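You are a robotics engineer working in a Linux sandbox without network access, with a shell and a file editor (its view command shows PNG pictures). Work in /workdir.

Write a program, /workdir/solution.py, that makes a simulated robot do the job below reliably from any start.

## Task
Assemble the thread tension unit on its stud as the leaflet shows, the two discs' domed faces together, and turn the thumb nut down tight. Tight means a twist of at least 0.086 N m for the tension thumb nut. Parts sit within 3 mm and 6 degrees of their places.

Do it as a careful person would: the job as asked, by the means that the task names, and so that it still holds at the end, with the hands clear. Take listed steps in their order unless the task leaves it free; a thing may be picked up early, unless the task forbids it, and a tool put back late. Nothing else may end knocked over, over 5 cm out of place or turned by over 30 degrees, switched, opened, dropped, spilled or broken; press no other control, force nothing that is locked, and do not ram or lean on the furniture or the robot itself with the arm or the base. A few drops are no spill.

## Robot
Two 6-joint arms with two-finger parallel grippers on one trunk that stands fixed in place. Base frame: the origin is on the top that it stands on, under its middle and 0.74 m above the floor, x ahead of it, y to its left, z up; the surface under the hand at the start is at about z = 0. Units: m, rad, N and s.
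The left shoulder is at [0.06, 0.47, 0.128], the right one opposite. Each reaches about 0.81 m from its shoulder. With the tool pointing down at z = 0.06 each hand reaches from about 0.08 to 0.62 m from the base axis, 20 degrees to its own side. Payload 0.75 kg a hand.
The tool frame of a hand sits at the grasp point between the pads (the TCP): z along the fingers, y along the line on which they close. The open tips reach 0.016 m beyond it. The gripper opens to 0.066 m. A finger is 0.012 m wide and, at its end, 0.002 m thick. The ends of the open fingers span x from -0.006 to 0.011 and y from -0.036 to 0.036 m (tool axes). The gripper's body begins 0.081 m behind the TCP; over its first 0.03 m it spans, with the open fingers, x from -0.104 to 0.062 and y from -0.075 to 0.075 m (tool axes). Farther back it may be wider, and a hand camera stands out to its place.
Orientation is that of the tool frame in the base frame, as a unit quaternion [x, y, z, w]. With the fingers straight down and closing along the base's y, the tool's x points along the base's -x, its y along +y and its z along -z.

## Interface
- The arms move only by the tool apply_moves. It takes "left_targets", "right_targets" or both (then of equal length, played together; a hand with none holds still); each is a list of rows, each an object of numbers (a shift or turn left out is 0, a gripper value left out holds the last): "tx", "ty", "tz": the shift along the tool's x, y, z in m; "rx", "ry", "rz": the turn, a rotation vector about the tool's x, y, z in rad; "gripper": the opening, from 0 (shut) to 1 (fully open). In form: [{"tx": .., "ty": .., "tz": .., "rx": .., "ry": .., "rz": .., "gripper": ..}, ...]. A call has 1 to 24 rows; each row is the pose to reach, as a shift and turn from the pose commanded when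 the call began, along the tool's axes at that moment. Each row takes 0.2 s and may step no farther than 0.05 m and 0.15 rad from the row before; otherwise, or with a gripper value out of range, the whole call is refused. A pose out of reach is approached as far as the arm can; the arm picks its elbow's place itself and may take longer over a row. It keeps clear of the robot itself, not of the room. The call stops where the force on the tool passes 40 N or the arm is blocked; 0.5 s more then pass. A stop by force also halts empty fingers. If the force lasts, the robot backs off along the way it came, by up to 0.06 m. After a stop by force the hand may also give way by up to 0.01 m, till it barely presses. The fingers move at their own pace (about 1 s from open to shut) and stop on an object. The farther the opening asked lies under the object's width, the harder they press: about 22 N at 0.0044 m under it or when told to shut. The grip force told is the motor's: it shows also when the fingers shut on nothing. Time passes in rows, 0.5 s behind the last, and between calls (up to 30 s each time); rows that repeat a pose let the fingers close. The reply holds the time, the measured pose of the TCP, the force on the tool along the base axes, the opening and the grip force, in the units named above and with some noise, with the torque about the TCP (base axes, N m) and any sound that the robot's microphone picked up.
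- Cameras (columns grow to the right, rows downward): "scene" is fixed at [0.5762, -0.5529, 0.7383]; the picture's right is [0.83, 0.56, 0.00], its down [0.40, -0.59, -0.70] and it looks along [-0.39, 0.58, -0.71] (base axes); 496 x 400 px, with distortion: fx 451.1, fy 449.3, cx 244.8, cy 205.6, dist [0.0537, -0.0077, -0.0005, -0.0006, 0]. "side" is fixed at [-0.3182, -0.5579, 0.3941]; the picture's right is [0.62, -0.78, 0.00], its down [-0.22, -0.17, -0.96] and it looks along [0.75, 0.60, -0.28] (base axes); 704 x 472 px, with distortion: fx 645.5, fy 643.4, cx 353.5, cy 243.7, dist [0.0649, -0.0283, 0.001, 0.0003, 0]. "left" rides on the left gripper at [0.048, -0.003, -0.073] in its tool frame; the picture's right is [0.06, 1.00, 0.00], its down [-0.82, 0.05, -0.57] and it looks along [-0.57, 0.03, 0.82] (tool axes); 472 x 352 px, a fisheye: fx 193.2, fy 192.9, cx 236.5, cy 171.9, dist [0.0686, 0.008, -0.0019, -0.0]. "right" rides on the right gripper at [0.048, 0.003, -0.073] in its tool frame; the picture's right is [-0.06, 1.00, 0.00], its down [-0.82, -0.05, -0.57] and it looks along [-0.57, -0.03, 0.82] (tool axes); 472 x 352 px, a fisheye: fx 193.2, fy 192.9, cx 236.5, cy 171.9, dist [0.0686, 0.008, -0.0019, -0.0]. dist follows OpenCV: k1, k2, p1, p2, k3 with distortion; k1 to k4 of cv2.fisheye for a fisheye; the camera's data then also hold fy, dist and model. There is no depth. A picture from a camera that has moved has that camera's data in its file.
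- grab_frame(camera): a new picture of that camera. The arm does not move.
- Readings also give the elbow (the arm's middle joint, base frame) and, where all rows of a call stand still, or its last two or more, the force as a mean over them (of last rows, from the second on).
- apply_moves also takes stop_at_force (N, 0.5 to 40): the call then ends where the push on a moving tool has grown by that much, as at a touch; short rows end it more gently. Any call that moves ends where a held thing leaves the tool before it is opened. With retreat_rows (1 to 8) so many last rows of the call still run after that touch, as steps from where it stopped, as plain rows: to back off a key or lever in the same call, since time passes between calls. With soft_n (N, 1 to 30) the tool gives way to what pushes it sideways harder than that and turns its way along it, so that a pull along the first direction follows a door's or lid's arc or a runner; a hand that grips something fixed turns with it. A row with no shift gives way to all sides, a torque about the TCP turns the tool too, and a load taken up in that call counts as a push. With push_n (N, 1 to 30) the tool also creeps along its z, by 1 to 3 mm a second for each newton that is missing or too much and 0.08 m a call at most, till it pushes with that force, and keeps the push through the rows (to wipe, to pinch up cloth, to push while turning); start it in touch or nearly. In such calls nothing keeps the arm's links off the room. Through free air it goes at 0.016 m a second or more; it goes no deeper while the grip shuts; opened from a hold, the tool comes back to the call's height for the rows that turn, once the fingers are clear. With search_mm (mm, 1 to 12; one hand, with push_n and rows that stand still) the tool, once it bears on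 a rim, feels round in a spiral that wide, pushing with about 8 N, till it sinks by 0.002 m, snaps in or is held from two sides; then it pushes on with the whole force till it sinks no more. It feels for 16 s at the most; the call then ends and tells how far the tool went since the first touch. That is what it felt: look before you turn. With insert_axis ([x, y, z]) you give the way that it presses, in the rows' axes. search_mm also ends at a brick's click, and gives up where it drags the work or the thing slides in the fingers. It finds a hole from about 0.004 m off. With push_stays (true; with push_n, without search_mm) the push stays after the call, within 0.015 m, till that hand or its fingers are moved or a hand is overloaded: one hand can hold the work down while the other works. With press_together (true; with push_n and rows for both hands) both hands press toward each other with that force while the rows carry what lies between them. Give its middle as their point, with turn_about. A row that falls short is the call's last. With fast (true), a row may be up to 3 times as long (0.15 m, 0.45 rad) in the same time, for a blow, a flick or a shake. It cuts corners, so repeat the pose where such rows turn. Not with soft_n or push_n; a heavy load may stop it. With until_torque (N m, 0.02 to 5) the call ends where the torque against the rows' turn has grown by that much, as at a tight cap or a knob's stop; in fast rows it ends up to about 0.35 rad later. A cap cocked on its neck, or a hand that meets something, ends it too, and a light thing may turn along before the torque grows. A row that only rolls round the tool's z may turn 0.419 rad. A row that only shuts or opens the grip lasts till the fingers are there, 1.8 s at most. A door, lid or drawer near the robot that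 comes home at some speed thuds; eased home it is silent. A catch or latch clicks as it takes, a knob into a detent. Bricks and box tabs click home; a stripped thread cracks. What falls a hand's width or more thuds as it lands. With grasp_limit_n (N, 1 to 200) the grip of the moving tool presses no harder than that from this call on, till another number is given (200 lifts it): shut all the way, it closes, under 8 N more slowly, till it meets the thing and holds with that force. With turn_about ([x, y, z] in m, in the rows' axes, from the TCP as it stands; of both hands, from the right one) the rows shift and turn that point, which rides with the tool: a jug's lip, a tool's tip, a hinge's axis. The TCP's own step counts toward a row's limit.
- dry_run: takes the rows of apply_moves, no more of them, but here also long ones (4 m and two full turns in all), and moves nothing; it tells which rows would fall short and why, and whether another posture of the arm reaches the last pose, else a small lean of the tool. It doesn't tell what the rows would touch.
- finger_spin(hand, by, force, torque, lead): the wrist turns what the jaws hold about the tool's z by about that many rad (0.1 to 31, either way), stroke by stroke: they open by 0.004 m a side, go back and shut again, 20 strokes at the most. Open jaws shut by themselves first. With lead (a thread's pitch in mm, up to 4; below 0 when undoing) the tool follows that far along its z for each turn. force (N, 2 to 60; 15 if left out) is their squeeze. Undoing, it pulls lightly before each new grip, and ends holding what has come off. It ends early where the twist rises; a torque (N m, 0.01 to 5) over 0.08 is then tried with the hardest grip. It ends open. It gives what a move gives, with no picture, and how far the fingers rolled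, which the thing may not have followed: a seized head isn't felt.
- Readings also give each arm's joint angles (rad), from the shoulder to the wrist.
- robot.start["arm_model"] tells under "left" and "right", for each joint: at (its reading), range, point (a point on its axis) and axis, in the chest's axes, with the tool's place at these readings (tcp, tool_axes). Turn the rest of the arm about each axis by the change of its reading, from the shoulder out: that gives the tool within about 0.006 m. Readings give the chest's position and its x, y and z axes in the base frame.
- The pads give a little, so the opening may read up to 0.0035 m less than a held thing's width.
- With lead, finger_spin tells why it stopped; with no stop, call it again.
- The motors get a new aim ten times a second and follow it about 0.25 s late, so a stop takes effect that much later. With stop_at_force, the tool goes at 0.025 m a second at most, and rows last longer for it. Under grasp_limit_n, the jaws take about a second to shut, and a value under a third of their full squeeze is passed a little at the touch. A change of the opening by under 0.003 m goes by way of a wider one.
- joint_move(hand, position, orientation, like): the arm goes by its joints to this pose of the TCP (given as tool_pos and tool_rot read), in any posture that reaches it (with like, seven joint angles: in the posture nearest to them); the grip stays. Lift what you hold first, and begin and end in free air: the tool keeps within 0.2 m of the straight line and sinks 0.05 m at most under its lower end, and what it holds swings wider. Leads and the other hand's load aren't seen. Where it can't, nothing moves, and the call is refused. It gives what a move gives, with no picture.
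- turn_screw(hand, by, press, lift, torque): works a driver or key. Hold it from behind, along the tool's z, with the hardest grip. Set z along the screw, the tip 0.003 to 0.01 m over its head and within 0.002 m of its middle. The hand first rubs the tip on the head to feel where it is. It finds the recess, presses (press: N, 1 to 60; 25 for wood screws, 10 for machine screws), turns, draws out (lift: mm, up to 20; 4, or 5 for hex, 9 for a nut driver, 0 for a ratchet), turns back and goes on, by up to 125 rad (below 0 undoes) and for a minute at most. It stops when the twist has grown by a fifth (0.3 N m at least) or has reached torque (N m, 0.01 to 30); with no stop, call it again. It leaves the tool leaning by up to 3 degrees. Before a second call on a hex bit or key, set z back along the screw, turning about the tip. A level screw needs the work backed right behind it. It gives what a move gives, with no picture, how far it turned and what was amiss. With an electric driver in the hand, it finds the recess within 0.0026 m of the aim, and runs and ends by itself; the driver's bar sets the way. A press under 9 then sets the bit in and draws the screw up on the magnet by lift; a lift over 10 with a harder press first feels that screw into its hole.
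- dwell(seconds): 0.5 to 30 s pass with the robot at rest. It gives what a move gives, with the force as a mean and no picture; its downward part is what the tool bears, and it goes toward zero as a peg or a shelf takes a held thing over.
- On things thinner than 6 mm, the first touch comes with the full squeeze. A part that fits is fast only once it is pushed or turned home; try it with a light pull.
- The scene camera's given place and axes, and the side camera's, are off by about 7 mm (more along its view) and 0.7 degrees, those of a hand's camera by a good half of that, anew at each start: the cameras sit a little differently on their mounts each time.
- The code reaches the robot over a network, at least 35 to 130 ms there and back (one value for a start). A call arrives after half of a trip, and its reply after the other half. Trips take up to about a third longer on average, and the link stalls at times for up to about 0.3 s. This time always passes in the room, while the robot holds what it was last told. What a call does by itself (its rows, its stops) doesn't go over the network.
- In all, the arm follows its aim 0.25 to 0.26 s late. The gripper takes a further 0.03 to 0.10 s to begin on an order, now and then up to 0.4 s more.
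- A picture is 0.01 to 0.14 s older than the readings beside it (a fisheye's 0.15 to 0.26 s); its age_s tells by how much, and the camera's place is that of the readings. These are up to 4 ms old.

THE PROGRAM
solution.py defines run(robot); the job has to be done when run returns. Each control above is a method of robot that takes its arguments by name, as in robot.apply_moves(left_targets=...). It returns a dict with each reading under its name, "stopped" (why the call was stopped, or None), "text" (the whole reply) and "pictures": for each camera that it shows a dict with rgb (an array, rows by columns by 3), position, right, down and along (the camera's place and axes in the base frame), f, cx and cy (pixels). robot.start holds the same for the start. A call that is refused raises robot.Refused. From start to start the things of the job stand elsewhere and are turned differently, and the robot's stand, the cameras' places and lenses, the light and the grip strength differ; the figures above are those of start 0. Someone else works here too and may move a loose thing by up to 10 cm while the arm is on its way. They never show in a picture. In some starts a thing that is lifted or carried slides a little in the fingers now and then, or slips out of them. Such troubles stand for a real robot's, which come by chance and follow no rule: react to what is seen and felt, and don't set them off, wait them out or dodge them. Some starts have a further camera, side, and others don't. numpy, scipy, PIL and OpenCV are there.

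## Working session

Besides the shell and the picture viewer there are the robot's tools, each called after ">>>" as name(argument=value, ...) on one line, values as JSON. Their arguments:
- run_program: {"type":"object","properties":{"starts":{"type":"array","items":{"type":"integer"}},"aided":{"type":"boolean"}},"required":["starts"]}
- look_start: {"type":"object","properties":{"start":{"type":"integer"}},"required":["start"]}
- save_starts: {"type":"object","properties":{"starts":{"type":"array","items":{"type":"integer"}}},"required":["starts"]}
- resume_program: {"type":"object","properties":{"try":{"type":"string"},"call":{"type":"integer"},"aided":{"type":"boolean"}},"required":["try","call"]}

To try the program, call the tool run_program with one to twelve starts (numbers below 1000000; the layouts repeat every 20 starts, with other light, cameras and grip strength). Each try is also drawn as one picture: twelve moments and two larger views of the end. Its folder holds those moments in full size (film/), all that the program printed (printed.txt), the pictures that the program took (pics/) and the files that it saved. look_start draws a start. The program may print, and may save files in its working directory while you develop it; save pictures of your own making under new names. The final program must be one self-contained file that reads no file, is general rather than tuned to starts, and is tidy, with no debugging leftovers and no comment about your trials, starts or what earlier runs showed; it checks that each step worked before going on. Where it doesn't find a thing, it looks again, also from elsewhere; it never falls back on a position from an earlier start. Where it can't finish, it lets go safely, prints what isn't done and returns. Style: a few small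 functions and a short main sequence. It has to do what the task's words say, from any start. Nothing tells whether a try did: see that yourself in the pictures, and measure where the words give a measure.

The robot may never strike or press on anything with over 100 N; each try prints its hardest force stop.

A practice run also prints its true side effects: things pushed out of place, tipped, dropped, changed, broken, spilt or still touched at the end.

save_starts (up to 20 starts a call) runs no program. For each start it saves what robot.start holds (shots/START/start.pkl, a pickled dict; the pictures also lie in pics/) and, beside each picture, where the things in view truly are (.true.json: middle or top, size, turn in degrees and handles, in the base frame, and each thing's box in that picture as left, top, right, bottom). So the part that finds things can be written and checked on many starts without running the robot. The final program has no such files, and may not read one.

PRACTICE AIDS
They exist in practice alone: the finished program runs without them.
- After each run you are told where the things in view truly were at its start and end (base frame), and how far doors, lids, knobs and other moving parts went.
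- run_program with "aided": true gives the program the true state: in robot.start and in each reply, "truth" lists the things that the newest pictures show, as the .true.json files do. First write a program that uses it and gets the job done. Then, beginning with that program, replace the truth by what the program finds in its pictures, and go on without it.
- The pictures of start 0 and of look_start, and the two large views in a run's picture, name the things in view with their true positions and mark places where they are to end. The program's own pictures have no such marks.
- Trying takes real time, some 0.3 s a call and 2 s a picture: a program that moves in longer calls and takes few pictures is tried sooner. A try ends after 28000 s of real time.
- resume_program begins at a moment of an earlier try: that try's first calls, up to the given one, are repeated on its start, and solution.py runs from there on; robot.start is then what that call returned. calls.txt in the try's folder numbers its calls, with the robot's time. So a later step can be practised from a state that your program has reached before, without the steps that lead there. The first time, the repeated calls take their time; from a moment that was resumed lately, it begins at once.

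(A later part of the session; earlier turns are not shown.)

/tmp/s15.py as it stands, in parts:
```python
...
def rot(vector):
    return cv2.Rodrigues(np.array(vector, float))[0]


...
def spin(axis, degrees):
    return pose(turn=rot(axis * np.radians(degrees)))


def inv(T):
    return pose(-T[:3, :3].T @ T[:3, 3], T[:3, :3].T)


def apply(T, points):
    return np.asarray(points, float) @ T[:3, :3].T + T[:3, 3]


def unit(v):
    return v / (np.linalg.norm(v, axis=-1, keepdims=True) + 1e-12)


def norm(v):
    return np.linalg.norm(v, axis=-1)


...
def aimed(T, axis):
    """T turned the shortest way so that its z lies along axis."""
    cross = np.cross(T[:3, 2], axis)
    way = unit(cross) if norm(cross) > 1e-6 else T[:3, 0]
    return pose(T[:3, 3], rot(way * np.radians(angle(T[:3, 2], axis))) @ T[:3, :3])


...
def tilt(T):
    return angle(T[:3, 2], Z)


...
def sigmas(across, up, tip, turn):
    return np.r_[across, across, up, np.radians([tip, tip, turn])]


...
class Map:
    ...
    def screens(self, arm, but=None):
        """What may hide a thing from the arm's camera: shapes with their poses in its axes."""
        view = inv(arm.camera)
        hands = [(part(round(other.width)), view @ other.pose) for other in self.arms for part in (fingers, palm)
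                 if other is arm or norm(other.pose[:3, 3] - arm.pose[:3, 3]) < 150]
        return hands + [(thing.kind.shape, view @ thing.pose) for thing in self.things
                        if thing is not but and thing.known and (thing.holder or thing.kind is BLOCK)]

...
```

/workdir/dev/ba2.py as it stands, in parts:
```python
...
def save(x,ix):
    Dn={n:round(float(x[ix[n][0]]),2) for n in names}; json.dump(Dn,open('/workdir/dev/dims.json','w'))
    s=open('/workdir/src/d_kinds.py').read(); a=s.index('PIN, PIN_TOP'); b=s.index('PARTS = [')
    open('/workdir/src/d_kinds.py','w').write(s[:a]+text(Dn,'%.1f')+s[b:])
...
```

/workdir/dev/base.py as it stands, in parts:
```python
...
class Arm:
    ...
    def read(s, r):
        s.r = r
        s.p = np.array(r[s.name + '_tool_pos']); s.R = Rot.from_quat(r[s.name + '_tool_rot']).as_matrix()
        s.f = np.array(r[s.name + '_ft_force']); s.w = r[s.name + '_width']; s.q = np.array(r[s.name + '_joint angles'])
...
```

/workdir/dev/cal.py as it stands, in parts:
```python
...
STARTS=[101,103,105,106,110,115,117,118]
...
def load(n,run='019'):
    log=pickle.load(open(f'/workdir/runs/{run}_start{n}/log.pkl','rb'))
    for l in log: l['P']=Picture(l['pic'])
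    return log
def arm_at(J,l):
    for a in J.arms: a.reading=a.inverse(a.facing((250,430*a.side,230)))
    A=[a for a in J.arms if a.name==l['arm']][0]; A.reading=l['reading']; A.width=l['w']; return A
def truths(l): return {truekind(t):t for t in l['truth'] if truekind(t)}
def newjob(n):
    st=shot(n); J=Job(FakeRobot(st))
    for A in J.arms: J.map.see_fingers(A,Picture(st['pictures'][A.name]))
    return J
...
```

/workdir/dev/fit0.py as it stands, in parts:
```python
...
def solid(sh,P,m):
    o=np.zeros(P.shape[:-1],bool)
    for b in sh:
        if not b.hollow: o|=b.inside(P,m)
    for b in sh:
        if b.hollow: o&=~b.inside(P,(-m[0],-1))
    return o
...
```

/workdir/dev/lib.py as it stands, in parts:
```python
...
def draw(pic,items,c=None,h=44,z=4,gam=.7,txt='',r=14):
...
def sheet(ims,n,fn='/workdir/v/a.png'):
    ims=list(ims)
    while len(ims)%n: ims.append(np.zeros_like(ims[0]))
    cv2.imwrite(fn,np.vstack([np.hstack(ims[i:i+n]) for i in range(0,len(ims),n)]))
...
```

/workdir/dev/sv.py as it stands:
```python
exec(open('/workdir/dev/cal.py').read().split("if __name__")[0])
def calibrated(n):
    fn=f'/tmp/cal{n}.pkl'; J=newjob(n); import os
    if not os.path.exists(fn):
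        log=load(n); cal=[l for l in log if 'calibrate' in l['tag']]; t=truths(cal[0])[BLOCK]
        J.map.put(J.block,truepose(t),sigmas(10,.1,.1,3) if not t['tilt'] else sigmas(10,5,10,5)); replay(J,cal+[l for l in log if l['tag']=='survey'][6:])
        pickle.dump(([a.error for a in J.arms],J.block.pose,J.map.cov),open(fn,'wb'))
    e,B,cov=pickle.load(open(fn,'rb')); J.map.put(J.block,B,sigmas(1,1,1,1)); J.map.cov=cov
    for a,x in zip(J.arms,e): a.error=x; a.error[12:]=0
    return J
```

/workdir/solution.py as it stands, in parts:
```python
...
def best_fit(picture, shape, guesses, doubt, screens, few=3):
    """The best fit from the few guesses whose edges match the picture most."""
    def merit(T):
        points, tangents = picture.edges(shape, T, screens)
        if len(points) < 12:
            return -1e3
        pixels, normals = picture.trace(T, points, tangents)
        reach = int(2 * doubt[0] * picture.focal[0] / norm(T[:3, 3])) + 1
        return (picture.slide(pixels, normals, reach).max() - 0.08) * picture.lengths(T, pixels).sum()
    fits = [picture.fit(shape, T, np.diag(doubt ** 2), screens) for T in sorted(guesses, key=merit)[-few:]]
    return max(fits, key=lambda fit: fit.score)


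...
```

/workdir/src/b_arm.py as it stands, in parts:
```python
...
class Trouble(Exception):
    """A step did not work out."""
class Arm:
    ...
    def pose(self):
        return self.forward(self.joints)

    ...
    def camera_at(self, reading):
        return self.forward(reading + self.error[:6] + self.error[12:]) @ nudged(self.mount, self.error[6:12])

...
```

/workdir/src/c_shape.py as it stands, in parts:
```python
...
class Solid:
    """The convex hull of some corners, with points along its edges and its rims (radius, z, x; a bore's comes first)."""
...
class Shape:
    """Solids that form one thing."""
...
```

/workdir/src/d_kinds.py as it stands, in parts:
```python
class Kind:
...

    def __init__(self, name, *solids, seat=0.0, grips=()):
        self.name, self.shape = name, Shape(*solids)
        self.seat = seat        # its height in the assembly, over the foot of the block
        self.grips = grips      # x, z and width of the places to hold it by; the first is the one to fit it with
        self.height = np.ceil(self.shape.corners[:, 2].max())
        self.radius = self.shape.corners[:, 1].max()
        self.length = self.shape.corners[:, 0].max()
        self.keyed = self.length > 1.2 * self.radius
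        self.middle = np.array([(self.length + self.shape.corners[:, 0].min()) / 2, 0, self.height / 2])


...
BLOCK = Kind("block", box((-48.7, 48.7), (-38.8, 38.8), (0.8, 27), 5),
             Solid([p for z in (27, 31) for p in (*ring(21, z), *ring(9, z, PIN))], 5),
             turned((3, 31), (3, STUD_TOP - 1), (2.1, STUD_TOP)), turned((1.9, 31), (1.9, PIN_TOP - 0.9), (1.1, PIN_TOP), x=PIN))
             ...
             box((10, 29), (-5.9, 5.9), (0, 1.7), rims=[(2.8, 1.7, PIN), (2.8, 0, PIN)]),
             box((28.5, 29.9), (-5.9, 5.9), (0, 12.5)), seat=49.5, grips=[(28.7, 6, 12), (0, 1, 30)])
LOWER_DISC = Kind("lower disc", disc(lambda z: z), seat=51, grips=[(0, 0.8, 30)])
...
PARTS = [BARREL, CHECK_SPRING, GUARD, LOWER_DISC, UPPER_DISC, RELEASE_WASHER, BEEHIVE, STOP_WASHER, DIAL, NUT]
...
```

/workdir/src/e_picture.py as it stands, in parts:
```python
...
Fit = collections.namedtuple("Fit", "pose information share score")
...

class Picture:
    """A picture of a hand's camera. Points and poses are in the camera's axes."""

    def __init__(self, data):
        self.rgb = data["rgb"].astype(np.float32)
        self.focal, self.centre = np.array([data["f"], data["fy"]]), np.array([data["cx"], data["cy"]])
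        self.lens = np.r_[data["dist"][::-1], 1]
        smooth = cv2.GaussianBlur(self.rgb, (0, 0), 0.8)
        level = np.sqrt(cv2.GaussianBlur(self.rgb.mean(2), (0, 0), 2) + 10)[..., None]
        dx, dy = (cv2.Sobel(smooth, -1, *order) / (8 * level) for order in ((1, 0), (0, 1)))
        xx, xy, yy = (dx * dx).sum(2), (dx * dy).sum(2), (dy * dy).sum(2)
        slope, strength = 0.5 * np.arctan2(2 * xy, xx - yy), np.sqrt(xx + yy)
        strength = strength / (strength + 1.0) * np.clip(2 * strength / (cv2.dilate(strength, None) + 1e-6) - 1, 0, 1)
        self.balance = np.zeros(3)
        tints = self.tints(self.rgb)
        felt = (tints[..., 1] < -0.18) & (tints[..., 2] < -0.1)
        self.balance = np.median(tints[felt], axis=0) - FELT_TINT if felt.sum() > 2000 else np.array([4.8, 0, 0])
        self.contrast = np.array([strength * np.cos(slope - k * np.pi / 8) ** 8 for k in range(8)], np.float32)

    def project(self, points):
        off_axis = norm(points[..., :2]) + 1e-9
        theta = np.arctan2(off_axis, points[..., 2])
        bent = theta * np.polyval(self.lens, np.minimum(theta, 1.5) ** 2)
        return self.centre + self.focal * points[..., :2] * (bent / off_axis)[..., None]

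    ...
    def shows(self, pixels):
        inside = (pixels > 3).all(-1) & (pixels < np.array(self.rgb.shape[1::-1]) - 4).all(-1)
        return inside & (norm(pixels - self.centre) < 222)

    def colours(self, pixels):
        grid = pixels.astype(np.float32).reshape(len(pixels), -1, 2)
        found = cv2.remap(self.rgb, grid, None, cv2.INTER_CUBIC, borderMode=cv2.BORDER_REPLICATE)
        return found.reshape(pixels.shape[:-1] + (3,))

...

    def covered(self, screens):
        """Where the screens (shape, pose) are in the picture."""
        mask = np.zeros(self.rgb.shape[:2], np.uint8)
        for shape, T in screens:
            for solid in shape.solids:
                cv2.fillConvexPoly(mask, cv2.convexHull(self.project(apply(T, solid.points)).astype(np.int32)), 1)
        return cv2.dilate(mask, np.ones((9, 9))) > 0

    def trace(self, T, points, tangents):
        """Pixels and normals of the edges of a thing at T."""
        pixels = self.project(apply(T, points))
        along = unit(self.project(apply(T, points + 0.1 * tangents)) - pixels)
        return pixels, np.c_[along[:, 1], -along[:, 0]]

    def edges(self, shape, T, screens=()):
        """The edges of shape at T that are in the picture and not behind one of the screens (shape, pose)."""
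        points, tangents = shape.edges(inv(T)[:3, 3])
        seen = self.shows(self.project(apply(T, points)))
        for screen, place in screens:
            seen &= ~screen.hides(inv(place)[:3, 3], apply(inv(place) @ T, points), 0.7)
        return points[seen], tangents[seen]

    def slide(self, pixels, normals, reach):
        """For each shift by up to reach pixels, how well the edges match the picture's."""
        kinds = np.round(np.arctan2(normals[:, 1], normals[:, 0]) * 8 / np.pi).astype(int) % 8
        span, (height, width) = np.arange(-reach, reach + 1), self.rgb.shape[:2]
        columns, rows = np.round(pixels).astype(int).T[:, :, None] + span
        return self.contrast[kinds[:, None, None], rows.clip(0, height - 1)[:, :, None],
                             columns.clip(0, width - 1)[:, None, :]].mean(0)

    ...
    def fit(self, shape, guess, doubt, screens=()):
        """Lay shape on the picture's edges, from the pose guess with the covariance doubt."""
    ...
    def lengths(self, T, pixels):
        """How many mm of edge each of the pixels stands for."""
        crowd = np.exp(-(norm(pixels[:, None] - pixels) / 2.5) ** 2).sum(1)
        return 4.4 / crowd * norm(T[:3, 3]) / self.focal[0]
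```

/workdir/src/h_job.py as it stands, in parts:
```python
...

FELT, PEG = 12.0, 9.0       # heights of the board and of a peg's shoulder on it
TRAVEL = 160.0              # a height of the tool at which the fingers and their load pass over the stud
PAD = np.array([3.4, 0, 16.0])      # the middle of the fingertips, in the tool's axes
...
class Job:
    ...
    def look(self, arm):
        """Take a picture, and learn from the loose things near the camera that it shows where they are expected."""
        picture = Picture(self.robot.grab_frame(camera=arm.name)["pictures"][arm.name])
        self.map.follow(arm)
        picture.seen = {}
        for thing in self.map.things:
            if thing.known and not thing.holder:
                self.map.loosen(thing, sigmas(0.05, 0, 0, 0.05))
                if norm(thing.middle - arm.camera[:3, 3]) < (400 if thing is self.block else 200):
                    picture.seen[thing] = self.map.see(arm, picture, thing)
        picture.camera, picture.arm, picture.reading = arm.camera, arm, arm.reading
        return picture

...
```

View /workdir/v/a.png

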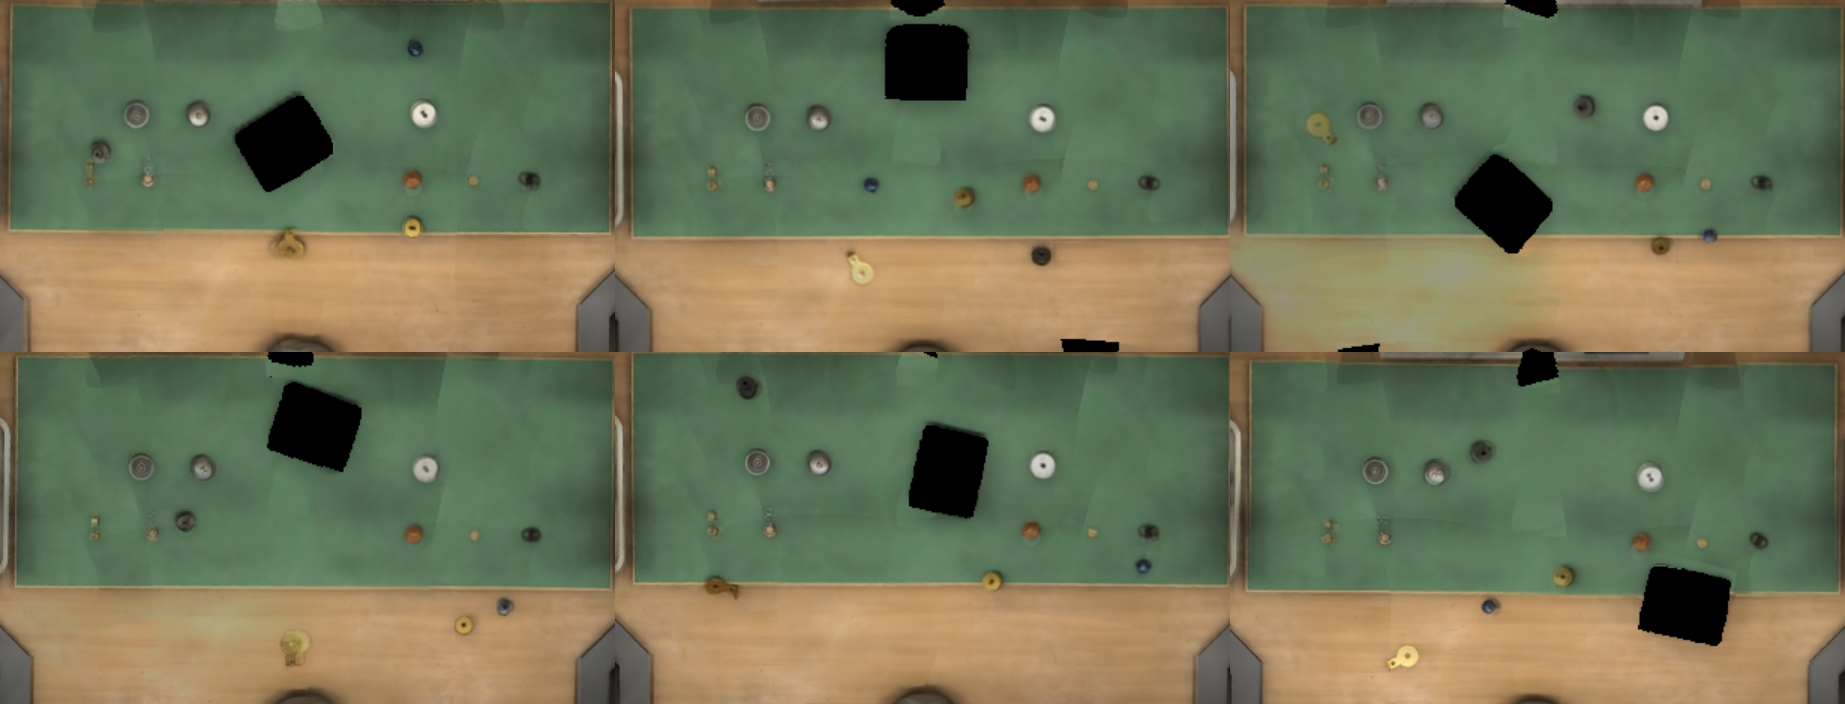

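```bash
cd /workdir; cat > src/g_search.py <<'E'


# ---------------------------------------------------------------- searching

FELT, PEG = 12.0, 9.0       # heights of the board and of a peg's shoulder on it
CELL = 2.0
GRID = np.stack(np.meshgrid(np.arange(40, 510, CELL), np.arange(-410, 410, CELL), [0], indexing="ij"), -1)[:, :, 0]
Spot = collections.namedtuple("Spot", "place tint")


def opened(image, size):
    """The image without what is narrower than size cells."""
    return cv2.morphologyEx(image.astype(np.float32), cv2.MORPH_OPEN, cv2.getStructuringElement(cv2.MORPH_ELLIPSE, (size, size)))


class TopView:
    """Pictures laid together on a level plane, each counting most where it looks straight down."""

    def __init__(self, pictures, height):
        self.points, layers = GRID + Z * height, []
        for picture in pictures:
            camera = picture.arm.camera_at(picture.reading)
            pixels = picture.project(apply(inv(camera), self.points)).astype(np.float32)
            shown = picture.shows(pixels) * (1 - cv2.remap(picture.covered(), pixels, None, cv2.INTER_LINEAR))
            tints = picture.tints(picture.colours(pixels))
            around = (cv2.medianBlur(np.clip(128 + 100 * tints, 0, 255).astype(np.uint8), 33) - 128.0) / 100
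            odd = np.clip(norm((tints - around) / [0.8, 0.22, 0.22]), 0, 1)
            layers.append(np.dstack([tints, odd, odd * 0 + 1]) * (shown * unit(camera[:3, 3] - self.points)[..., 2] ** 10)[..., None])
        total = sum(layers)
        self.seen = total[..., 4] > 0.01
        self.tints, self.odd = total[..., :3] / (total[..., 4:] + 1e-9), self.seen * total[..., 3] / (total[..., 4] + 1e-9)

    def board(self):
        """The felt board, as a solid."""
        felt = opened(self.seen & (self.tints[..., 1] < -0.15) & (self.tints[..., 2] < -0.1), 9) > 0
        if not felt.any():
            raise Trouble("the board is not in sight")
        middle, size, turn = cv2.minAreaRect(self.points[felt][:, :2].astype(np.float32))
        return Solid([(x, y, z) for x, y in cv2.boxPoints((middle, np.add(size, 10), turn)) for z in (-FELT, FELT)], 500)

    def slabs(self):
        """The middles of the grey patches that are large enough for the block, the likeliest first."""
        grey = self.seen & (np.abs(self.tints[..., 1]) < 0.14) & (self.tints[..., 2] > -0.17)
        count, labels = cv2.connectedComponents(opened(cv2.medianBlur(grey.astype(np.uint8), 5), 19).astype(np.uint8))
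        patches = [self.points[labels == label] for label in range(1, count)]
        return [patch.mean(0) for patch in sorted(patches, key=lambda patch: abs(np.log(len(patch) * CELL ** 2 / 8500)))]

    def spots(self):
        """The small things that stand out from their surroundings."""
        odd = cv2.GaussianBlur(opened(self.odd, 5), (0, 0), 3)
        peaks = (odd > 0.33) & (odd == cv2.dilate(odd, np.ones((13, 13))))
        peaks[:8] = peaks[-6:] = peaks[:, :8] = peaks[:, -8:] = False
        tints = cv2.GaussianBlur(self.tints, (0, 0), 1.5)
        return [Spot(place, tint) for place, tint in zip(self.points[peaks], tints[peaks])]


def best_fit(picture, shape, guesses, doubt, screens, few=3):
    """The best fit from the few guesses whose edges match the picture most."""
    def merit(T):
        points, tangents = picture.edges(shape, T)
        if len(points) < 12:
            return -1e3
        pixels, normals = picture.trace(T, points, tangents)
        reach = int(2 * doubt[0] * picture.focal[0] / norm(T[:3, 3])) + 1
        return (picture.slide(pixels, normals, reach).max() - 0.08) * picture.lengths(T, pixels).sum()
    fits = [picture.fit(shape, T, np.diag(doubt ** 2), screens) for T in sorted(guesses, key=merit)[-few:]]
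    return max(fits, key=lambda fit: fit.score)
E
python3 - <<'E'
s=open('/workdir/src/e_picture.py').read()
s=s.replace('''    def covered(self, screens):
        """Where the screens (shape, pose) are in the picture."""''','''    def covered(self):
        """1 where the screens are in the picture."""''').replace("for shape, T in screens:\n            for solid","for shape, T in self.screens:\n            for solid").replace("return cv2.dilate(mask, np.ones((9, 9))) > 0","return cv2.dilate(mask, np.ones((9, 9))).astype(np.float32)")
open('/workdir/src/e_picture.py','w').write(s)
s=open('/workdir/src/h_job.py').read()
s=s.replace("FELT, PEG = 12.0, 9.0       # heights of the board and of a peg's shoulder on it\n","")
s=s.replace("picture.camera, picture.arm, picture.reading = arm.camera, arm, arm.reading","picture.camera, picture.arm, picture.reading, picture.screens = arm.camera, arm, arm.reading, self.map.screens(arm)")
open('/workdir/src/h_job.py','w').write(s)
E
cat >> dev/sv.py <<'E'
def dress(J,l):
    A=arm_at(J,l); p=l['P']; p.arm,p.reading,p.camera,p.screens=A,l['reading'],A.camera,J.map.screens(A); return p
E
cat > /tmp/a.py <<'E'
exec(open('/workdir/dev/sv.py').read())
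ims=[]
for n in STARTS:
    log=load(n); sv=[l for l in log if l['tag']=='survey']; TR={}
    for l in sv: TR.update(truths(l))
    J=newjob(n); V=TopView([dress(J,l) for l in sv[:6]],39); print(n,'slabs',[s[:2].round() for s in V.slabs()],TR[BLOCK]['centre'])
    J=calibrated(n); t0=time.time(); V=TopView([dress(J,l) for l in sv],15); S=V.spots(); bd=V.board().corners
    print('  ',round(time.time()-t0,1),len(S),bd.min(0),bd.max(0),[(k.name[:6],round(min(norm(s.place[:2]-np.array(t['centre'][:2])*1000) for s in S))) for k,t in TR.items() if k is not BLOCK])
    im=cv2.cvtColor((V.odd*255).astype(np.uint8),8)
    for s in S: cv2.circle(im,(int((s.place[1]+410)/2),int((s.place[0]-40)/2)),11,(0,0,255),1)
    ims.append(im[::-1,::-1])
sheet(ims,4)
E
time python3 /tmp/a.py
```

```text
101 slabs [array([325.,  41.]), array([ 91., 380.]), array([  93., -382.]), array([ 496., -161.])] [0.317, 0.028, 0.064]
   1.0 16 [ 197. -407.  -12.] [507. 397.  12.] [('spring', 7), ('check ', 9), ('thread', 6), ('lower ', 7), ('upper ', 9), ('releas', 4), ('beehiv', 4), ('stop w', 4), ('number', 4), ('thumb ', 4)]
103 slabs [array([ 94., 379.]), array([401.,  58.]), array([  83., -381.]), array([ 496., -164.])] [0.403, 0.053, 0.064]
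   0.9 17 [ 190.25 -409.82  -12.  ] [501.31 389.37  12.  ] [('spring', 3), ('check ', 10), ('thread', 4), ('lower ', 2), ('upper ', 1), ('releas', 1), ('beehiv', 3), ('stop w', 2), ('number', 1), ('thumb ', 2)]
105 slabs [array([  91., -383.]), array([439.,   7.]), array([ 78., 380.]), array([497., 211.])] [0.449, 0.012, 0.064]
   0.9 16 [ 192.28 -410.16  -12.  ] [505.17 388.17  12.  ] [('spring', 2), ('check ', 8), ('thread', 4), ('lower ', 2), ('upper ', 4), ('releas', 1), ('beehiv', 1), ('stop w', 2), ('number', 4), ('thumb ', 2)]
106 slabs [array([429.,  -5.]), array([  76., -381.]), array([ 69., 362.])] [0.424, -0.005, 0.064]
   1.0 20 [ 191. -411.  -12.] [499. 389.  12.] [('spring', 3), ('check ', 12), ('thread', 6), ('lower ', 4), ('upper ', 2), ('releas', 3), ('beehiv', 4), ('stop w', 2), ('number', 5), ('thumb ', 4)]
110 slabs [array([229.,  36.]), array([  96., -381.]), array([ 82., 378.]), array([496., 151.]), array([ 498., -156.])] [0.24, 0.044, 0.064]
   0.9 22 [ 193. -409.  -12.] [501. 389.  12.] [('spring', 2), ('check ', 10), ('thread', 6), ('lower ', 1), ('upper ', 2), ('releas', 1), ('beehiv', 3), ('stop w', 1), ('number', 3), ('thumb ', 2)]
115 slabs [array([410.,  -1.]), array([  85., -376.]), array([ 92., 384.])] [0.408, -0.01, 0.064]
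   0.9 16 [ 190.88 -411.08  -12.  ] [504.26 389.83  12.  ] [('spring', 1), ('check ', 8), ('thread', 9), ('lower ', 1), ('upper ', 1), ('releas', 1), ('beehiv', 4), ('stop w', 1), ('number', 1), ('thumb ', 4)]
117 slabs [array([347., -36.]), array([  88., -381.]), array([ 93., 383.])] [0.345, -0.033, 0.064]
   1.0 19 [ 194.87 -412.16  -12.  ] [508.85 388.28  12.  ] [('spring', 8), ('check ', 5), ('thread', 12), ('lower ', 6), ('upper ', 7), ('releas', 5), ('beehiv', 2), ('stop w', 4), ('number', 4), ('thumb ', 5)]
118 slabs [array([ 180., -194.]), array([  81., -379.]), array([ 76., 384.]), array([498., 163.])] [0.175, -0.2, 0.061]
   1.0 28 [ 180.85 -404.83  -12.  ] [497.64 387.31  12.  ] [('spring', 10), ('check ', 16), ('thread', 6), ('lower ', 8), ('upper ', 5), ('releas', 12), ('beehiv', 8), ('stop w', 10), ('number', 15), ('thumb ', 12)]
real	0m49.234s
user	0m42.074s
sys	0m7.308s
```

View /workdir/v/a.png

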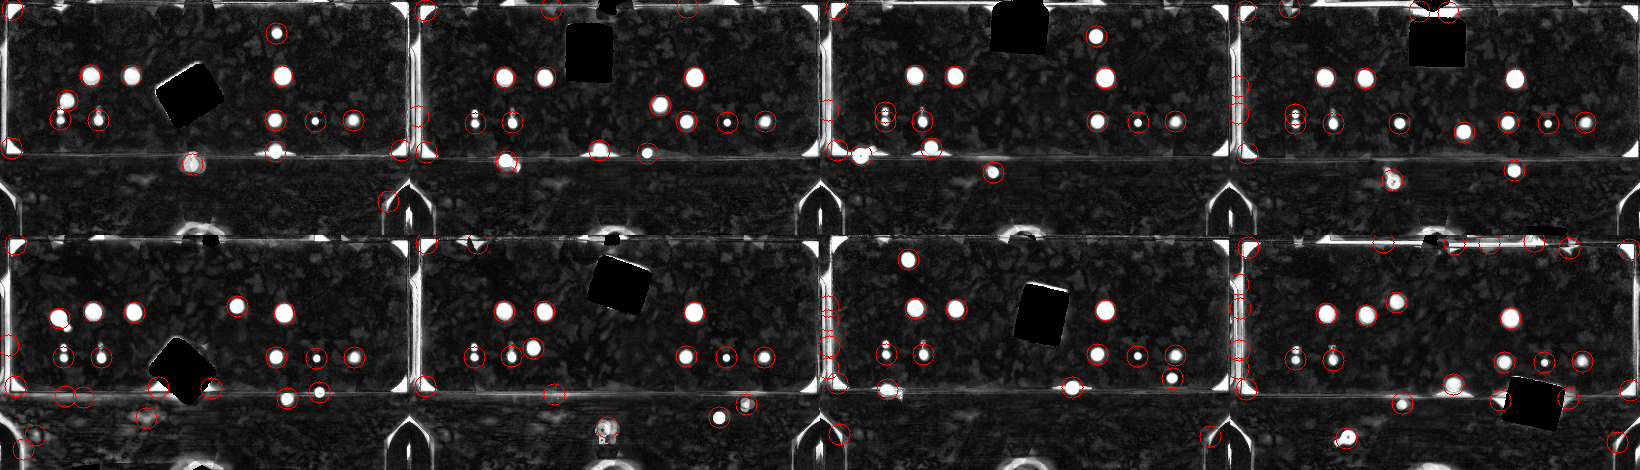

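```bash
cd /workdir; python3 - <<'E'
s=open('/workdir/src/g_search.py').read()
s=s.replace("odd = np.clip(norm((tints - around) / [0.8, 0.22, 0.22]), 0, 1)","odd = np.clip(norm((tints - around) / [0.8, 0.22, 0.22]), 0, 1) * ~felt_like(tints)")
s=s.replace("opened(self.seen & (self.tints[..., 1] < -0.15) & (self.tints[..., 2] < -0.1), 9)","opened(self.seen & felt_like(self.tints), 9)")
s=s.replace("        return [patch.mean(0) for patch in sorted(patches, key=lambda patch: abs(np.log(len(patch) * CELL ** 2 / 8500)))]\n",
"        patches.sort(key=lambda patch: abs(np.log(len(patch) * CELL ** 2 / 8500)) + norm(patch.mean(0) - GRID.mean((0, 1))) / 200)\n        return [patch.mean(0) for patch in patches]\n")
open('/workdir/src/g_search.py','w').write(s)
s=open('/workdir/src/e_picture.py').read()
s=s.replace("        felt = (tints[..., 1] < -0.18) & (tints[..., 2] < -0.1)\n","        felt = felt_like(tints)\n")
s=s.replace("class Picture:",'''def felt_like(tints):
    return (tints[..., 1] < -0.18) & (tints[..., 2] < -0.12)


class Picture:''')
open('/workdir/src/e_picture.py','w').write(s)
E
cat > /tmp/a.py <<'E'
exec(open('/workdir/dev/sv.py').read())
ims=[]; col={}; c2={}
for n in STARTS:
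    log=load(n); sv=[l for l in log if l['tag']=='survey']; TR={}
    for l in sv: TR.update(truths(l))
    J=calibrated(n); V=TopView([dress(J,l) for l in sv],15); S=V.spots(); used=set()
    for k,t in TR.items():
        if k is BLOCK: continue
        i=np.argmin([norm(s.place[:2]-np.array(t['centre'][:2])*1000) for s in S]); used.add(i); col.setdefault(k.name,[]).append(S[i].tint)
    print(n,[s.place[:2].astype(int).tolist() for i,s in enumerate(S) if i not in used])
    col.setdefault('other',[]).extend(s.tint for i,s in enumerate(S) if i not in used and abs(s.place[0]-268)<15)
    for l in log:
        if l['tag'].startswith('id'):
            t=[t for k,t in truths(l).items() if k.name in l['tag']]
            if t and (t[0]['centre'][2]<.017):
                p=dress(J,l); ims.append(draw(p,[],c=p.project(apply(inv(p.camera),np.array(t[0]['centre'])*1000)),h=45,z=2.5,txt=f"{n} {l['tag'][3:]} {t[0]['tilt']}"))
for k,v in col.items(): print(k,np.mean(v,0),np.std(v,0),np.min(v,0),np.max(v,0))
sheet(ims,8)
E
time python3 /tmp/a.py
```

```text
101 [[106, -368], [266, -222], [270, 288]]
103 [[262, 278], [264, -226], [276, 392], [280, 278]]
105 [[264, -228], [266, 278], [284, 278], [288, 392]]
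106 [[262, -228], [262, 278], [280, 278]]
110 [[80, 362], [108, 338], [142, 116], [184, 242], [186, 70], [186, 278], [262, -224], [264, 282]]
115 [[188, 118], [264, -224], [264, 280], [284, 280]]
117 [[106, -372], [110, 370], [242, 392], [266, -226], [270, 276], [286, 392], [340, 392], [364, 392]]
118 [[94, -366], [176, -132], [180, -268], [244, 392], [254, -220], [260, 278], [278, 276], [362, 390], [410, 392], [494, -112], [494, 98], [496, -200]]
spring barrel [-1.02  0.06 -0.18] [0.21 0.04 0.04] [-1.37  0.01 -0.28] [-0.69  0.16 -0.13]
check spring [ 0.06  0.08 -0.25] [0.04 0.03 0.02] [-0.02  0.02 -0.28] [ 0.1   0.11 -0.2 ]
thread guard [-0.03  0.19 -0.61] [0.34 0.11 0.15] [-0.64 -0.   -0.83] [ 0.44  0.4  -0.39]
lower disc [-0.03  0.07 -0.17] [0.04 0.02 0.02] [-0.09  0.03 -0.19] [ 0.02  0.09 -0.14]
upper disc [-0.29  0.08 -0.17] [0.04 0.01 0.01] [-0.37  0.05 -0.19] [-0.24  0.1  -0.16]
release washer [-0.24  0.34 -0.48] [0.03 0.01 0.02] [-0.31  0.32 -0.51] [-0.21  0.35 -0.45]
beehive spring [-0.52 -0.09  0.07] [0.16 0.13 0.08] [-0.75 -0.25 -0.08] [-0.27  0.1   0.16]
stop washer [-0.99  0.05 -0.23] [0.07 0.01 0.01] [-1.1   0.04 -0.25] [-0.86  0.07 -0.22]
numbered dial [ 0.12  0.02 -0.12] [0.06 0.01 0.04] [ 0.05  0.01 -0.21] [ 0.23  0.03 -0.08]
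thumb nut [-0.31  0.22 -0.79] [0.2  0.04 0.08] [-0.73  0.17 -0.89] [-0.13  0.28 -0.62]
other [-0.08  0.09 -0.37] [0.18 0.03 0.02] [-0.79  0.04 -0.41] [ 0.07  0.17 -0.32]
real	0m52.070s
user	0m42.800s
sys	0m9.288s
```

View /workdir/v/a.png

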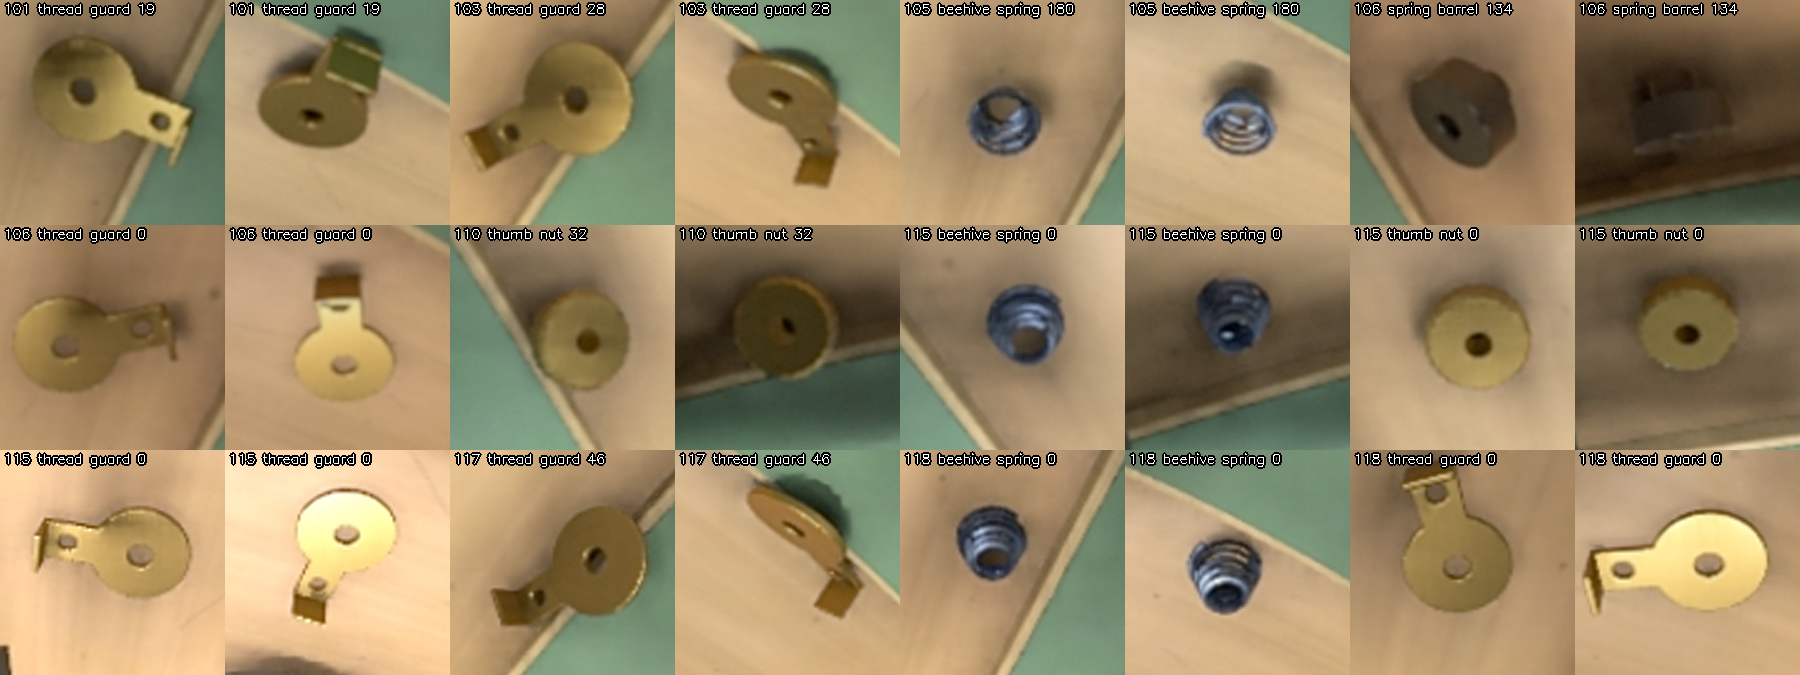

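```bash
cd /workdir; python3 - <<'E'
s=open('/workdir/src/g_search.py').read()
s=s[:s.index('def best_fit(')]+'''def likeliest(pictures, shape, guesses, reach, few):
    """The few of the guessed poses whose edges match the pictures most, when shifted by up to reach mm."""
    def merit(picture, T):
        points, tangents = picture.edges(shape, T)
        if len(points) < 12:
            return 0
        pixels, normals = picture.trace(T, points, tangents)
        some, pixel_reach = slice(None, None, 1 + len(points) // 120), int(reach * picture.focal[0] / norm(T[:3, 3])) + 1
        return (picture.slide(pixels[some], normals[some], pixel_reach).max() - 0.08) * picture.lengths(T, pixels).sum()
    return sorted(guesses, key=lambda T: sum(merit(picture, inv(picture.camera) @ T) for picture in pictures))[-few:]


def fit_all(pictures, shape, T, doubt):
    """Fit shape to one picture after the other, twice round. The pose is in the base frame."""
    cov, fits = np.diag(doubt ** 2), []
    for picture in pictures * 2:
        cov = cov + np.diag(sigmas(0.6, 0.6, 0.3, 0.3) ** 2)
        fits.append(picture.fit(shape, inv(picture.camera) @ T, cov, picture.screens))
        if fits[-1].share > 0.4:
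            T, cov = picture.camera @ fits[-1].pose, np.linalg.inv(np.linalg.inv(cov) + fits[-1].information)
    fits = fits[len(pictures):]
    return Fit(T, None, np.mean([fit.share for fit in fits]), np.mean([fit.score for fit in fits]))


def explain(pictures, kind, place):
    """The way of lying near place in which a part of this kind fits the pictures best; upright has the benefit."""
    body, fits = Shape(*kind.shape.solids[:1 if kind.keyed else None]), []
    lying = [aimed(pose(place), axis) @ pose(-Z * body.corners[:, 2].mean()) for axis in (Z, -Z, *AXES)]
    for T, tip, benefit in [(lying[0], 1, 1.12), (lying[1], 1, 1.04)] + [(T, 9, 1) for T in likeliest(pictures, body, lying, 10, 4)]:
        fit = fit_all(pictures, body, T, sigmas(5, 5, tip, 1))
        if kind.keyed:
            turns = likeliest(pictures, kind.shape, [fit.pose @ spin(Z, turn) for turn in range(0, 360, 8)], 1.5, 1)
            fit = fit_all(pictures, kind.shape, turns[0], sigmas(1.5, 1.5, tip / 2, 4))
        fits.append(fit._replace(score=fit.score * (benefit + 0.02 * fit.pose[2, 2])))
    return max(fits, key=lambda fit: fit.score)
'''
s=s.replace('Spot = collections','''AXES = [rot(Z * 2.4 * i) @ rot(X * np.arccos(1 - (i + 0.5) / 50)) @ Z for i in range(100)]      # evenly spread directions
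Spot = collections''')
open('/workdir/src/g_search.py','w').write(s)
s=open('/workdir/src/d_kinds.py').read()
for name,t in (('seat=31','-1.0, 0.06, -0.18'),('seat=41','0.05, 0.06, -0.23'),('seat=49.5','-0.05, 0.2, -0.62'),('seat=51','-0.1, 0.07, -0.17'),('seat=55','-0.25, 0.07, -0.17'),('seat=59','-0.25, 0.34, -0.48'),('seat=63','-0.5, -0.07, 0.07'),('seat=77','-1.0, 0.05, -0.22'),('seat=81','0.15, 0.02, -0.12'),('seat=93','-0.3, 0.22, -0.78')):
    s=s.replace(name+',',name+f', tint=({t}),')
s=s.replace("seat=0.0, grips=()):","seat=0.0, tint=(0, 0, 0), grips=()):").replace("        self.grips = grips ","        self.tint = tint        # its colour as seen from above\n        self.grips = grips ")
open('/workdir/src/d_kinds.py','w').write(s)
E
cat > dev/idt.py <<'E'
exec(open('/workdir/dev/sv.py').read())
KN={k.name:k for k in PARTS}; ims=[]
def strange(k,s): return norm((s.tint-k.tint)/[.3,.09,.11])
for n in map(int,sys.argv[2:]):
    log=load(n); sv=[l for l in log if l['tag']=='survey']; J=calibrated(n); V=TopView([dress(J,l) for l in sv],15); S=V.spots()
    ids=[l for l in log if l['tag'].startswith('id')]
    for a,b in zip(ids[::2],ids[1::2]):
        name=a['tag'][3:]; ps=[dress(J,a),dress(J,b)]; t=truths(a).get(KN.get(name))
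        c=np.array(t['centre'])*1000 if t else apply(a['tool'],[20,0,52]); s=min(S,key=lambda s:norm(s.place[:2]-c[:2]))
        if norm(s.place[:2]-c[:2])>20: print(n,name,'moved'); continue
        t0=time.time(); R=sorted([(explain(ps,k,s.place),k) for k in PARTS if strange(k,s)<3.5],key=lambda r:-r[0].score)
        f,k=R[0]
        print(n,name[:8],t and t['tilt'],'OK ' if k.name==name else '-- ',' | '.join(f'{k.name[:8]} c{strange(k,s):.1f} s{f.score:.0f} {f.share:.2f} t{tilt(f.pose):.0f}' for f,k in R[:3]),'err',(apply(f.pose,k.middle)-c).round(),f'{time.time()-t0:.0f}s',flush=True)
        if k.name!=name or abs(tilt(f.pose)-t['tilt'])>5:
            for p in ps: ims.append(draw(p,[(k.shape,inv(p.camera)@f.pose,p.screens)],h=40,z=2.5,txt=f'{n} {name[:8]}>{k.name[:8]}'))
if ims: sheet(ims,8,f'/workdir/v/{sys.argv[1]}.png')
E
export OMP_NUM_THREADS=1; (python3 dev/idt.py a 101 103 105 106 > /tmp/i1.txt 2>&1 &); python3 dev/idt.py b 110 115 117 118 > /tmp/i2.txt 2>&1; sleep 15; cat /tmp/i1.txt /tmp/i2.txt
```

```text
101 stop was 0 OK  stop was c0.4 s36 0.79 t0 | upper di c2.9 s-3 0.37 t180 | lower di c3.4 s-3 0.37 t7 err [2. 2. 1.] 11s
101 peg None --  release  c2.8 s-6 0.33 t144 | check sp c1.7 s-9 0.31 t31 | lower di c2.2 s-11 0.26 t55 err [1. 6. 2.] 26s
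101 numbered 0 OK  numbered c0.9 s62 0.74 t0 | lower di c0.9 s26 0.62 t1 | upper di c1.2 s22 0.61 t179 err [2. 2. 1.] 13s
101 beehive  0 OK  beehive  c2.1 s33 0.78 t0 err [2. 2. 2.] 2s
101 thumb nu 0 OK  thumb nu c0.4 s49 0.75 t1 | release  c3.2 s17 0.58 t6 | thread g c1.8 s-4 0.37 t150 err [ 1.  2. -1.] 8s
101 thread g 19 OK  thread g c1.0 s41 0.64 t21 | release  c2.2 s-0 0.40 t138 | thumb nu c1.0 s-2 0.38 t9 err [-3.  3. -0.] 9s
101 upper di 180 --  spring b c2.5 s26 0.61 t179 | upper di c0.0 s21 0.54 t9 | lower di c0.5 s19 0.53 t178 err [-6.  2. -5.] 19s
101 spring b 0 OK  spring b c1.2 s22 0.52 t1 | beehive  c2.3 s5 0.46 t38 | lower di c2.1 s5 0.44 t18 err [-3.  0. -2.] 21s
103 stop was 0 OK  stop was c0.2 s34 0.77 t1 | spring b c0.5 s-7 0.34 t157 | lower di c3.1 s-9 0.32 t0 err [-1. -1. -2.] 10s
103 peg None --  release  c2.9 s-4 0.35 t14 | check sp c1.6 s-5 0.34 t131 | lower di c2.1 s-11 0.26 t55 err [-3. -4. -0.] 28s
103 thumb nu 0 OK  thumb nu c1.7 s46 0.73 t0 | release  c2.3 s18 0.59 t5 | thread g c0.5 s-11 0.33 t149 err [-2. -1. -2.] 9s
103 beehive  0 OK  beehive  c1.3 s24 0.67 t0 err [-2. -0. -1.] 2s
103 spring b 0 OK  spring b c0.5 s53 0.72 t1 | lower di c2.6 s9 0.47 t1 | upper di c2.1 s8 0.47 t179 err [-3. -3. -0.] 16s
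103 lower di 0 OK  lower di c0.4 s47 0.79 t0 | upper di c0.9 s41 0.79 t180 | spring b c3.4 s15 0.51 t25 err [-3. -2. -1.] 16s
103 check sp 0 OK  check sp c0.3 s17 0.54 t1 | lower di c0.9 s-0 0.40 t33 | upper di c1.3 s-6 0.35 t51 err [-2. -1.  1.] 17s
103 thread g 28 OK  thread g c1.9 s49 0.70 t28 | thumb nu c0.4 s-5 0.35 t172 | release  c3.1 s-6 0.34 t18 err [-4. -3. -0.] 9s
105 stop was 0 OK  stop was c0.3 s19 0.63 t4 | lower di c3.0 s-2 0.38 t27 | upper di c2.5 s-5 0.36 t144 err [-1. -1. -0.] 19s
105 peg None --  check sp c1.3 s-8 0.33 t22 | release  c3.0 s-9 0.31 t153 | lower di c1.8 s-21 0.20 t27 err [0. 3. 1.] 23s
105 thumb nu 0 OK  thumb nu c1.8 s34 0.67 t2 | thread g c3.4 s-13 0.32 t28 err [-1. -1. -1.] 6s
105 beehive  180 OK  beehive  c1.2 s22 0.72 t180 | stop was c3.5 s17 0.58 t1 | spring b c3.2 s12 0.48 t21 err [-1. -2. -2.] 15s
105 lower di 0 --  upper di c0.7 s44 0.81 t180 | lower di c0.3 s15 0.54 t8 | spring b c3.2 s13 0.50 t179 err [-1. -2. -1.] 12s
105 spring b 0 OK  spring b c0.4 s70 0.83 t0 | lower di c2.7 s16 0.54 t22 | beehive  c2.9 s9 0.52 t20 err [-1. -2. -1.] 10s
105 check sp 0 OK  check sp c0.6 s24 0.59 t0 | release  c3.5 s4 0.45 t60 | numbered c1.6 s-0 0.41 t131 err [ 0. -1. -2.] 15s
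105 thread g 0 OK  thread g c0.4 s74 0.79 t1 | release  c2.4 s-4 0.36 t22 | thumb nu c1.6 s-5 0.36 t49 err [ 0. -1. -1.] 7s
106 stop was 0 OK  stop was c0.2 s21 0.65 t4 | spring b c0.5 s-10 0.32 t180 | upper di c2.6 s-14 0.27 t180 err [-2. -1.  1.] 9s
106 peg None --  release  c3.0 s-6 0.34 t103 | check sp c1.4 s-11 0.30 t12 | lower di c1.9 s-11 0.26 t55 err [-2. -3.  0.] 29s
106 numbered 0 OK  numbered c0.2 s38 0.64 t2 | lower di c1.1 s8 0.47 t1 | upper di c1.5 s8 0.48 t179 err [-3. -1.  1.] 19s
106 spring b 134 OK  spring b c1.5 s31 0.66 t135 | upper di c3.3 s3 0.41 t144 | stop was c1.4 s-4 0.32 t84 err [-3. -1.  0.] 11s
106 thumb nu 0 OK  thumb nu c0.5 s46 0.72 t1 | release  c3.0 s12 0.51 t0 | thread g c1.5 s-9 0.35 t12 err [-4. -1.  1.] 11s
106 beehive  0 OK  beehive  c2.0 s26 0.71 t0 err [-5. -3.  0.] 2s
106 thread g 0 OK  thread g c2.6 s65 0.75 t1 | lower di c2.6 s30 0.67 t4 | upper di c2.9 s26 0.64 t175 err [-5. -5. -0.] 22s
106 upper di 180 --  spring b c2.6 s38 0.71 t179 | lower di c0.6 s24 0.58 t175 | upper di c0.3 s22 0.56 t5 err [-4. -2. -7.] 18s
110 beehive  0 OK  beehive  c0.8 s22 0.67 t4 | stop was c3.2 s13 0.57 t162 | check sp c2.9 s6 0.45 t179 err [-3.  2. -1.] 32s
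110 thumb nu 32 OK  thumb nu c1.1 s26 0.62 t22 | release  c3.4 s12 0.52 t32 | thread g c2.6 s-4 0.38 t180 err [-5. -0.  0.] 10s
110 numbered 0 OK  numbered c0.2 s44 0.65 t0 | lower di c1.0 s2 0.42 t1 | upper di c1.4 s-1 0.39 t180 err [-4.  1. -1.] 20s
110 spring b 0 OK  spring b c0.4 s58 0.74 t0 | lower di c3.2 s10 0.49 t4 | beehive  c2.9 s8 0.51 t21 err [-3.  1. -2.] 11s
110 lower di 0 OK  lower di c0.5 s42 0.75 t0 | upper di c0.7 s38 0.77 t178 | numbered c0.8 s14 0.47 t0 err [-3.  1. -0.] 18s
110 upper di 180 OK  upper di c0.2 s36 0.62 t0 | spring b c2.4 s36 0.68 t179 | lower di c0.6 s31 0.62 t180 err [-3.  1. -2.] 19s
110 thread g 0 OK  thread g c2.5 s71 0.77 t1 | numbered c3.5 s37 0.60 t1 | lower di c3.0 s35 0.71 t2 err [-2.  1. -2.] 16s
110 peg None --  check sp c1.3 s1 0.41 t5 | stop was c3.3 s1 0.41 t142 | lower di c1.8 s-4 0.32 t131 err [  5. -14.   3.] 27s
115 stop was 0 OK  stop was c0.2 s35 0.76 t0 | beehive  c3.4 s19 0.66 t180 | spring b c0.5 s-8 0.33 t162 err [-4. -0. -2.] 20s
115 beehive  0 OK  beehive  c2.5 s26 0.72 t2 | stop was c1.6 s13 0.55 t17 | check sp c3.0 s5 0.44 t0 err [-4.  1. -1.] 25s
115 thumb nu 0 OK  thumb nu c0.6 s43 0.70 t1 | release  c2.8 s9 0.48 t0 | thread g c1.3 s-21 0.28 t45 err [-4.  1. -2.] 11s
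115 release  0 OK  release  c0.1 s45 0.80 t0 | thumb nu c3.0 s30 0.61 t1 | thread g c2.1 s-17 0.29 t141 err [-3.  0. -1.] 12s
115 thread g 0 OK  thread g c0.9 s66 0.74 t1 | thumb nu c2.3 s8 0.47 t27 | release  c2.8 s3 0.44 t10 err [-0.  1. -1.] 9s
115 lower di 0 OK  lower di c0.3 s53 0.85 t1 | upper di c0.7 s47 0.85 t179 | numbered c0.9 s32 0.60 t7 err [-0. -1.  1.] 16s
115 spring b 0 OK  spring b c0.4 s65 0.80 t0 | lower di c2.7 s14 0.53 t32 | upper di c2.2 s11 0.50 t152 err [-1. -1.  1.] 12s
115 peg moved
117 beehive  0 OK  beehive  c1.5 s23 0.71 t5 err [ 1. -2. -1.] 1s
117 peg None --  release  c3.1 s-7 0.33 t24 | check sp c1.3 s-10 0.29 t180 | lower di c1.9 s-16 0.21 t34 err [ 1. -1.  0.] 19s
117 release  0 OK  release  c0.3 s46 0.82 t0 | thumb nu c3.2 s29 0.61 t2 | thread g c2.2 s-20 0.26 t166 err [ 2. -2. -0.] 7s
117 thumb nu 0 OK  thumb nu c1.1 s46 0.74 t0 | thread g c2.5 s-14 0.32 t30 err [ 3. -2. -1.] 6s
117 check sp 0 OK  check sp c0.7 s24 0.61 t8 | release  c3.4 s12 0.53 t60 | upper di c1.5 s-7 0.32 t148 err [ 3. -2. -1.] 15s
117 upper di 180 OK  upper di c0.3 s73 0.86 t0 | lower di c0.6 s63 0.85 t180 | spring b c2.4 s30 0.65 t176 err [ 4. -1. -1.] 10s
117 spring barrel moved
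117 thread g 46 --  thumb nu c2.4 s-1 0.39 t32 err [11.  5. -4.] 2s
118 peg None --  lower di c1.8 s-4 0.33 t70 | upper di c2.0 s-4 0.33 t62 | release  c3.4 s-5 0.33 t93 err [-10.   6.   0.] 23s
118 release  0 OK  release  c0.2 s44 0.80 t0 | thumb nu c3.0 s23 0.58 t3 | thread g c2.2 s-13 0.31 t166 err [-12.   5.  -1.] 9s
118 thumb nu 0 OK  thumb nu c0.7 s55 0.79 t1 | thread g c2.1 s-12 0.33 t16 err [-15.   4.  -0.] 8s
118 beehive  0 OK  beehive  c1.3 s26 0.73 t3 | stop was c2.6 s13 0.56 t16 | check sp c3.1 s8 0.46 t1 err [-7. -0.  1.] 27s
118 spring b 0 OK  spring b c0.8 s65 0.79 t1 | beehive  c3.5 s10 0.55 t79 | upper di c3.3 s10 0.50 t153 err [-5. -4. -1.] 8s
118 thread g 0 OK  thread g c2.5 s87 0.84 t1 | lower di c3.1 s36 0.72 t3 | upper di c3.4 s33 0.71 t177 err [-4.  1.  1.] 25s
118 check sp 0 OK  check sp c0.3 s17 0.57 t174 | stop was c3.3 s8 0.50 t37 | upper di c1.1 s2 0.42 t113 err [-3. -4.  2.] 23s
118 upper di 180 OK  upper di c0.3 s60 0.78 t1 | lower di c0.8 s52 0.78 t179 | spring b c2.3 s34 0.69 t177 err [-3. -4.  0.] 18s
```

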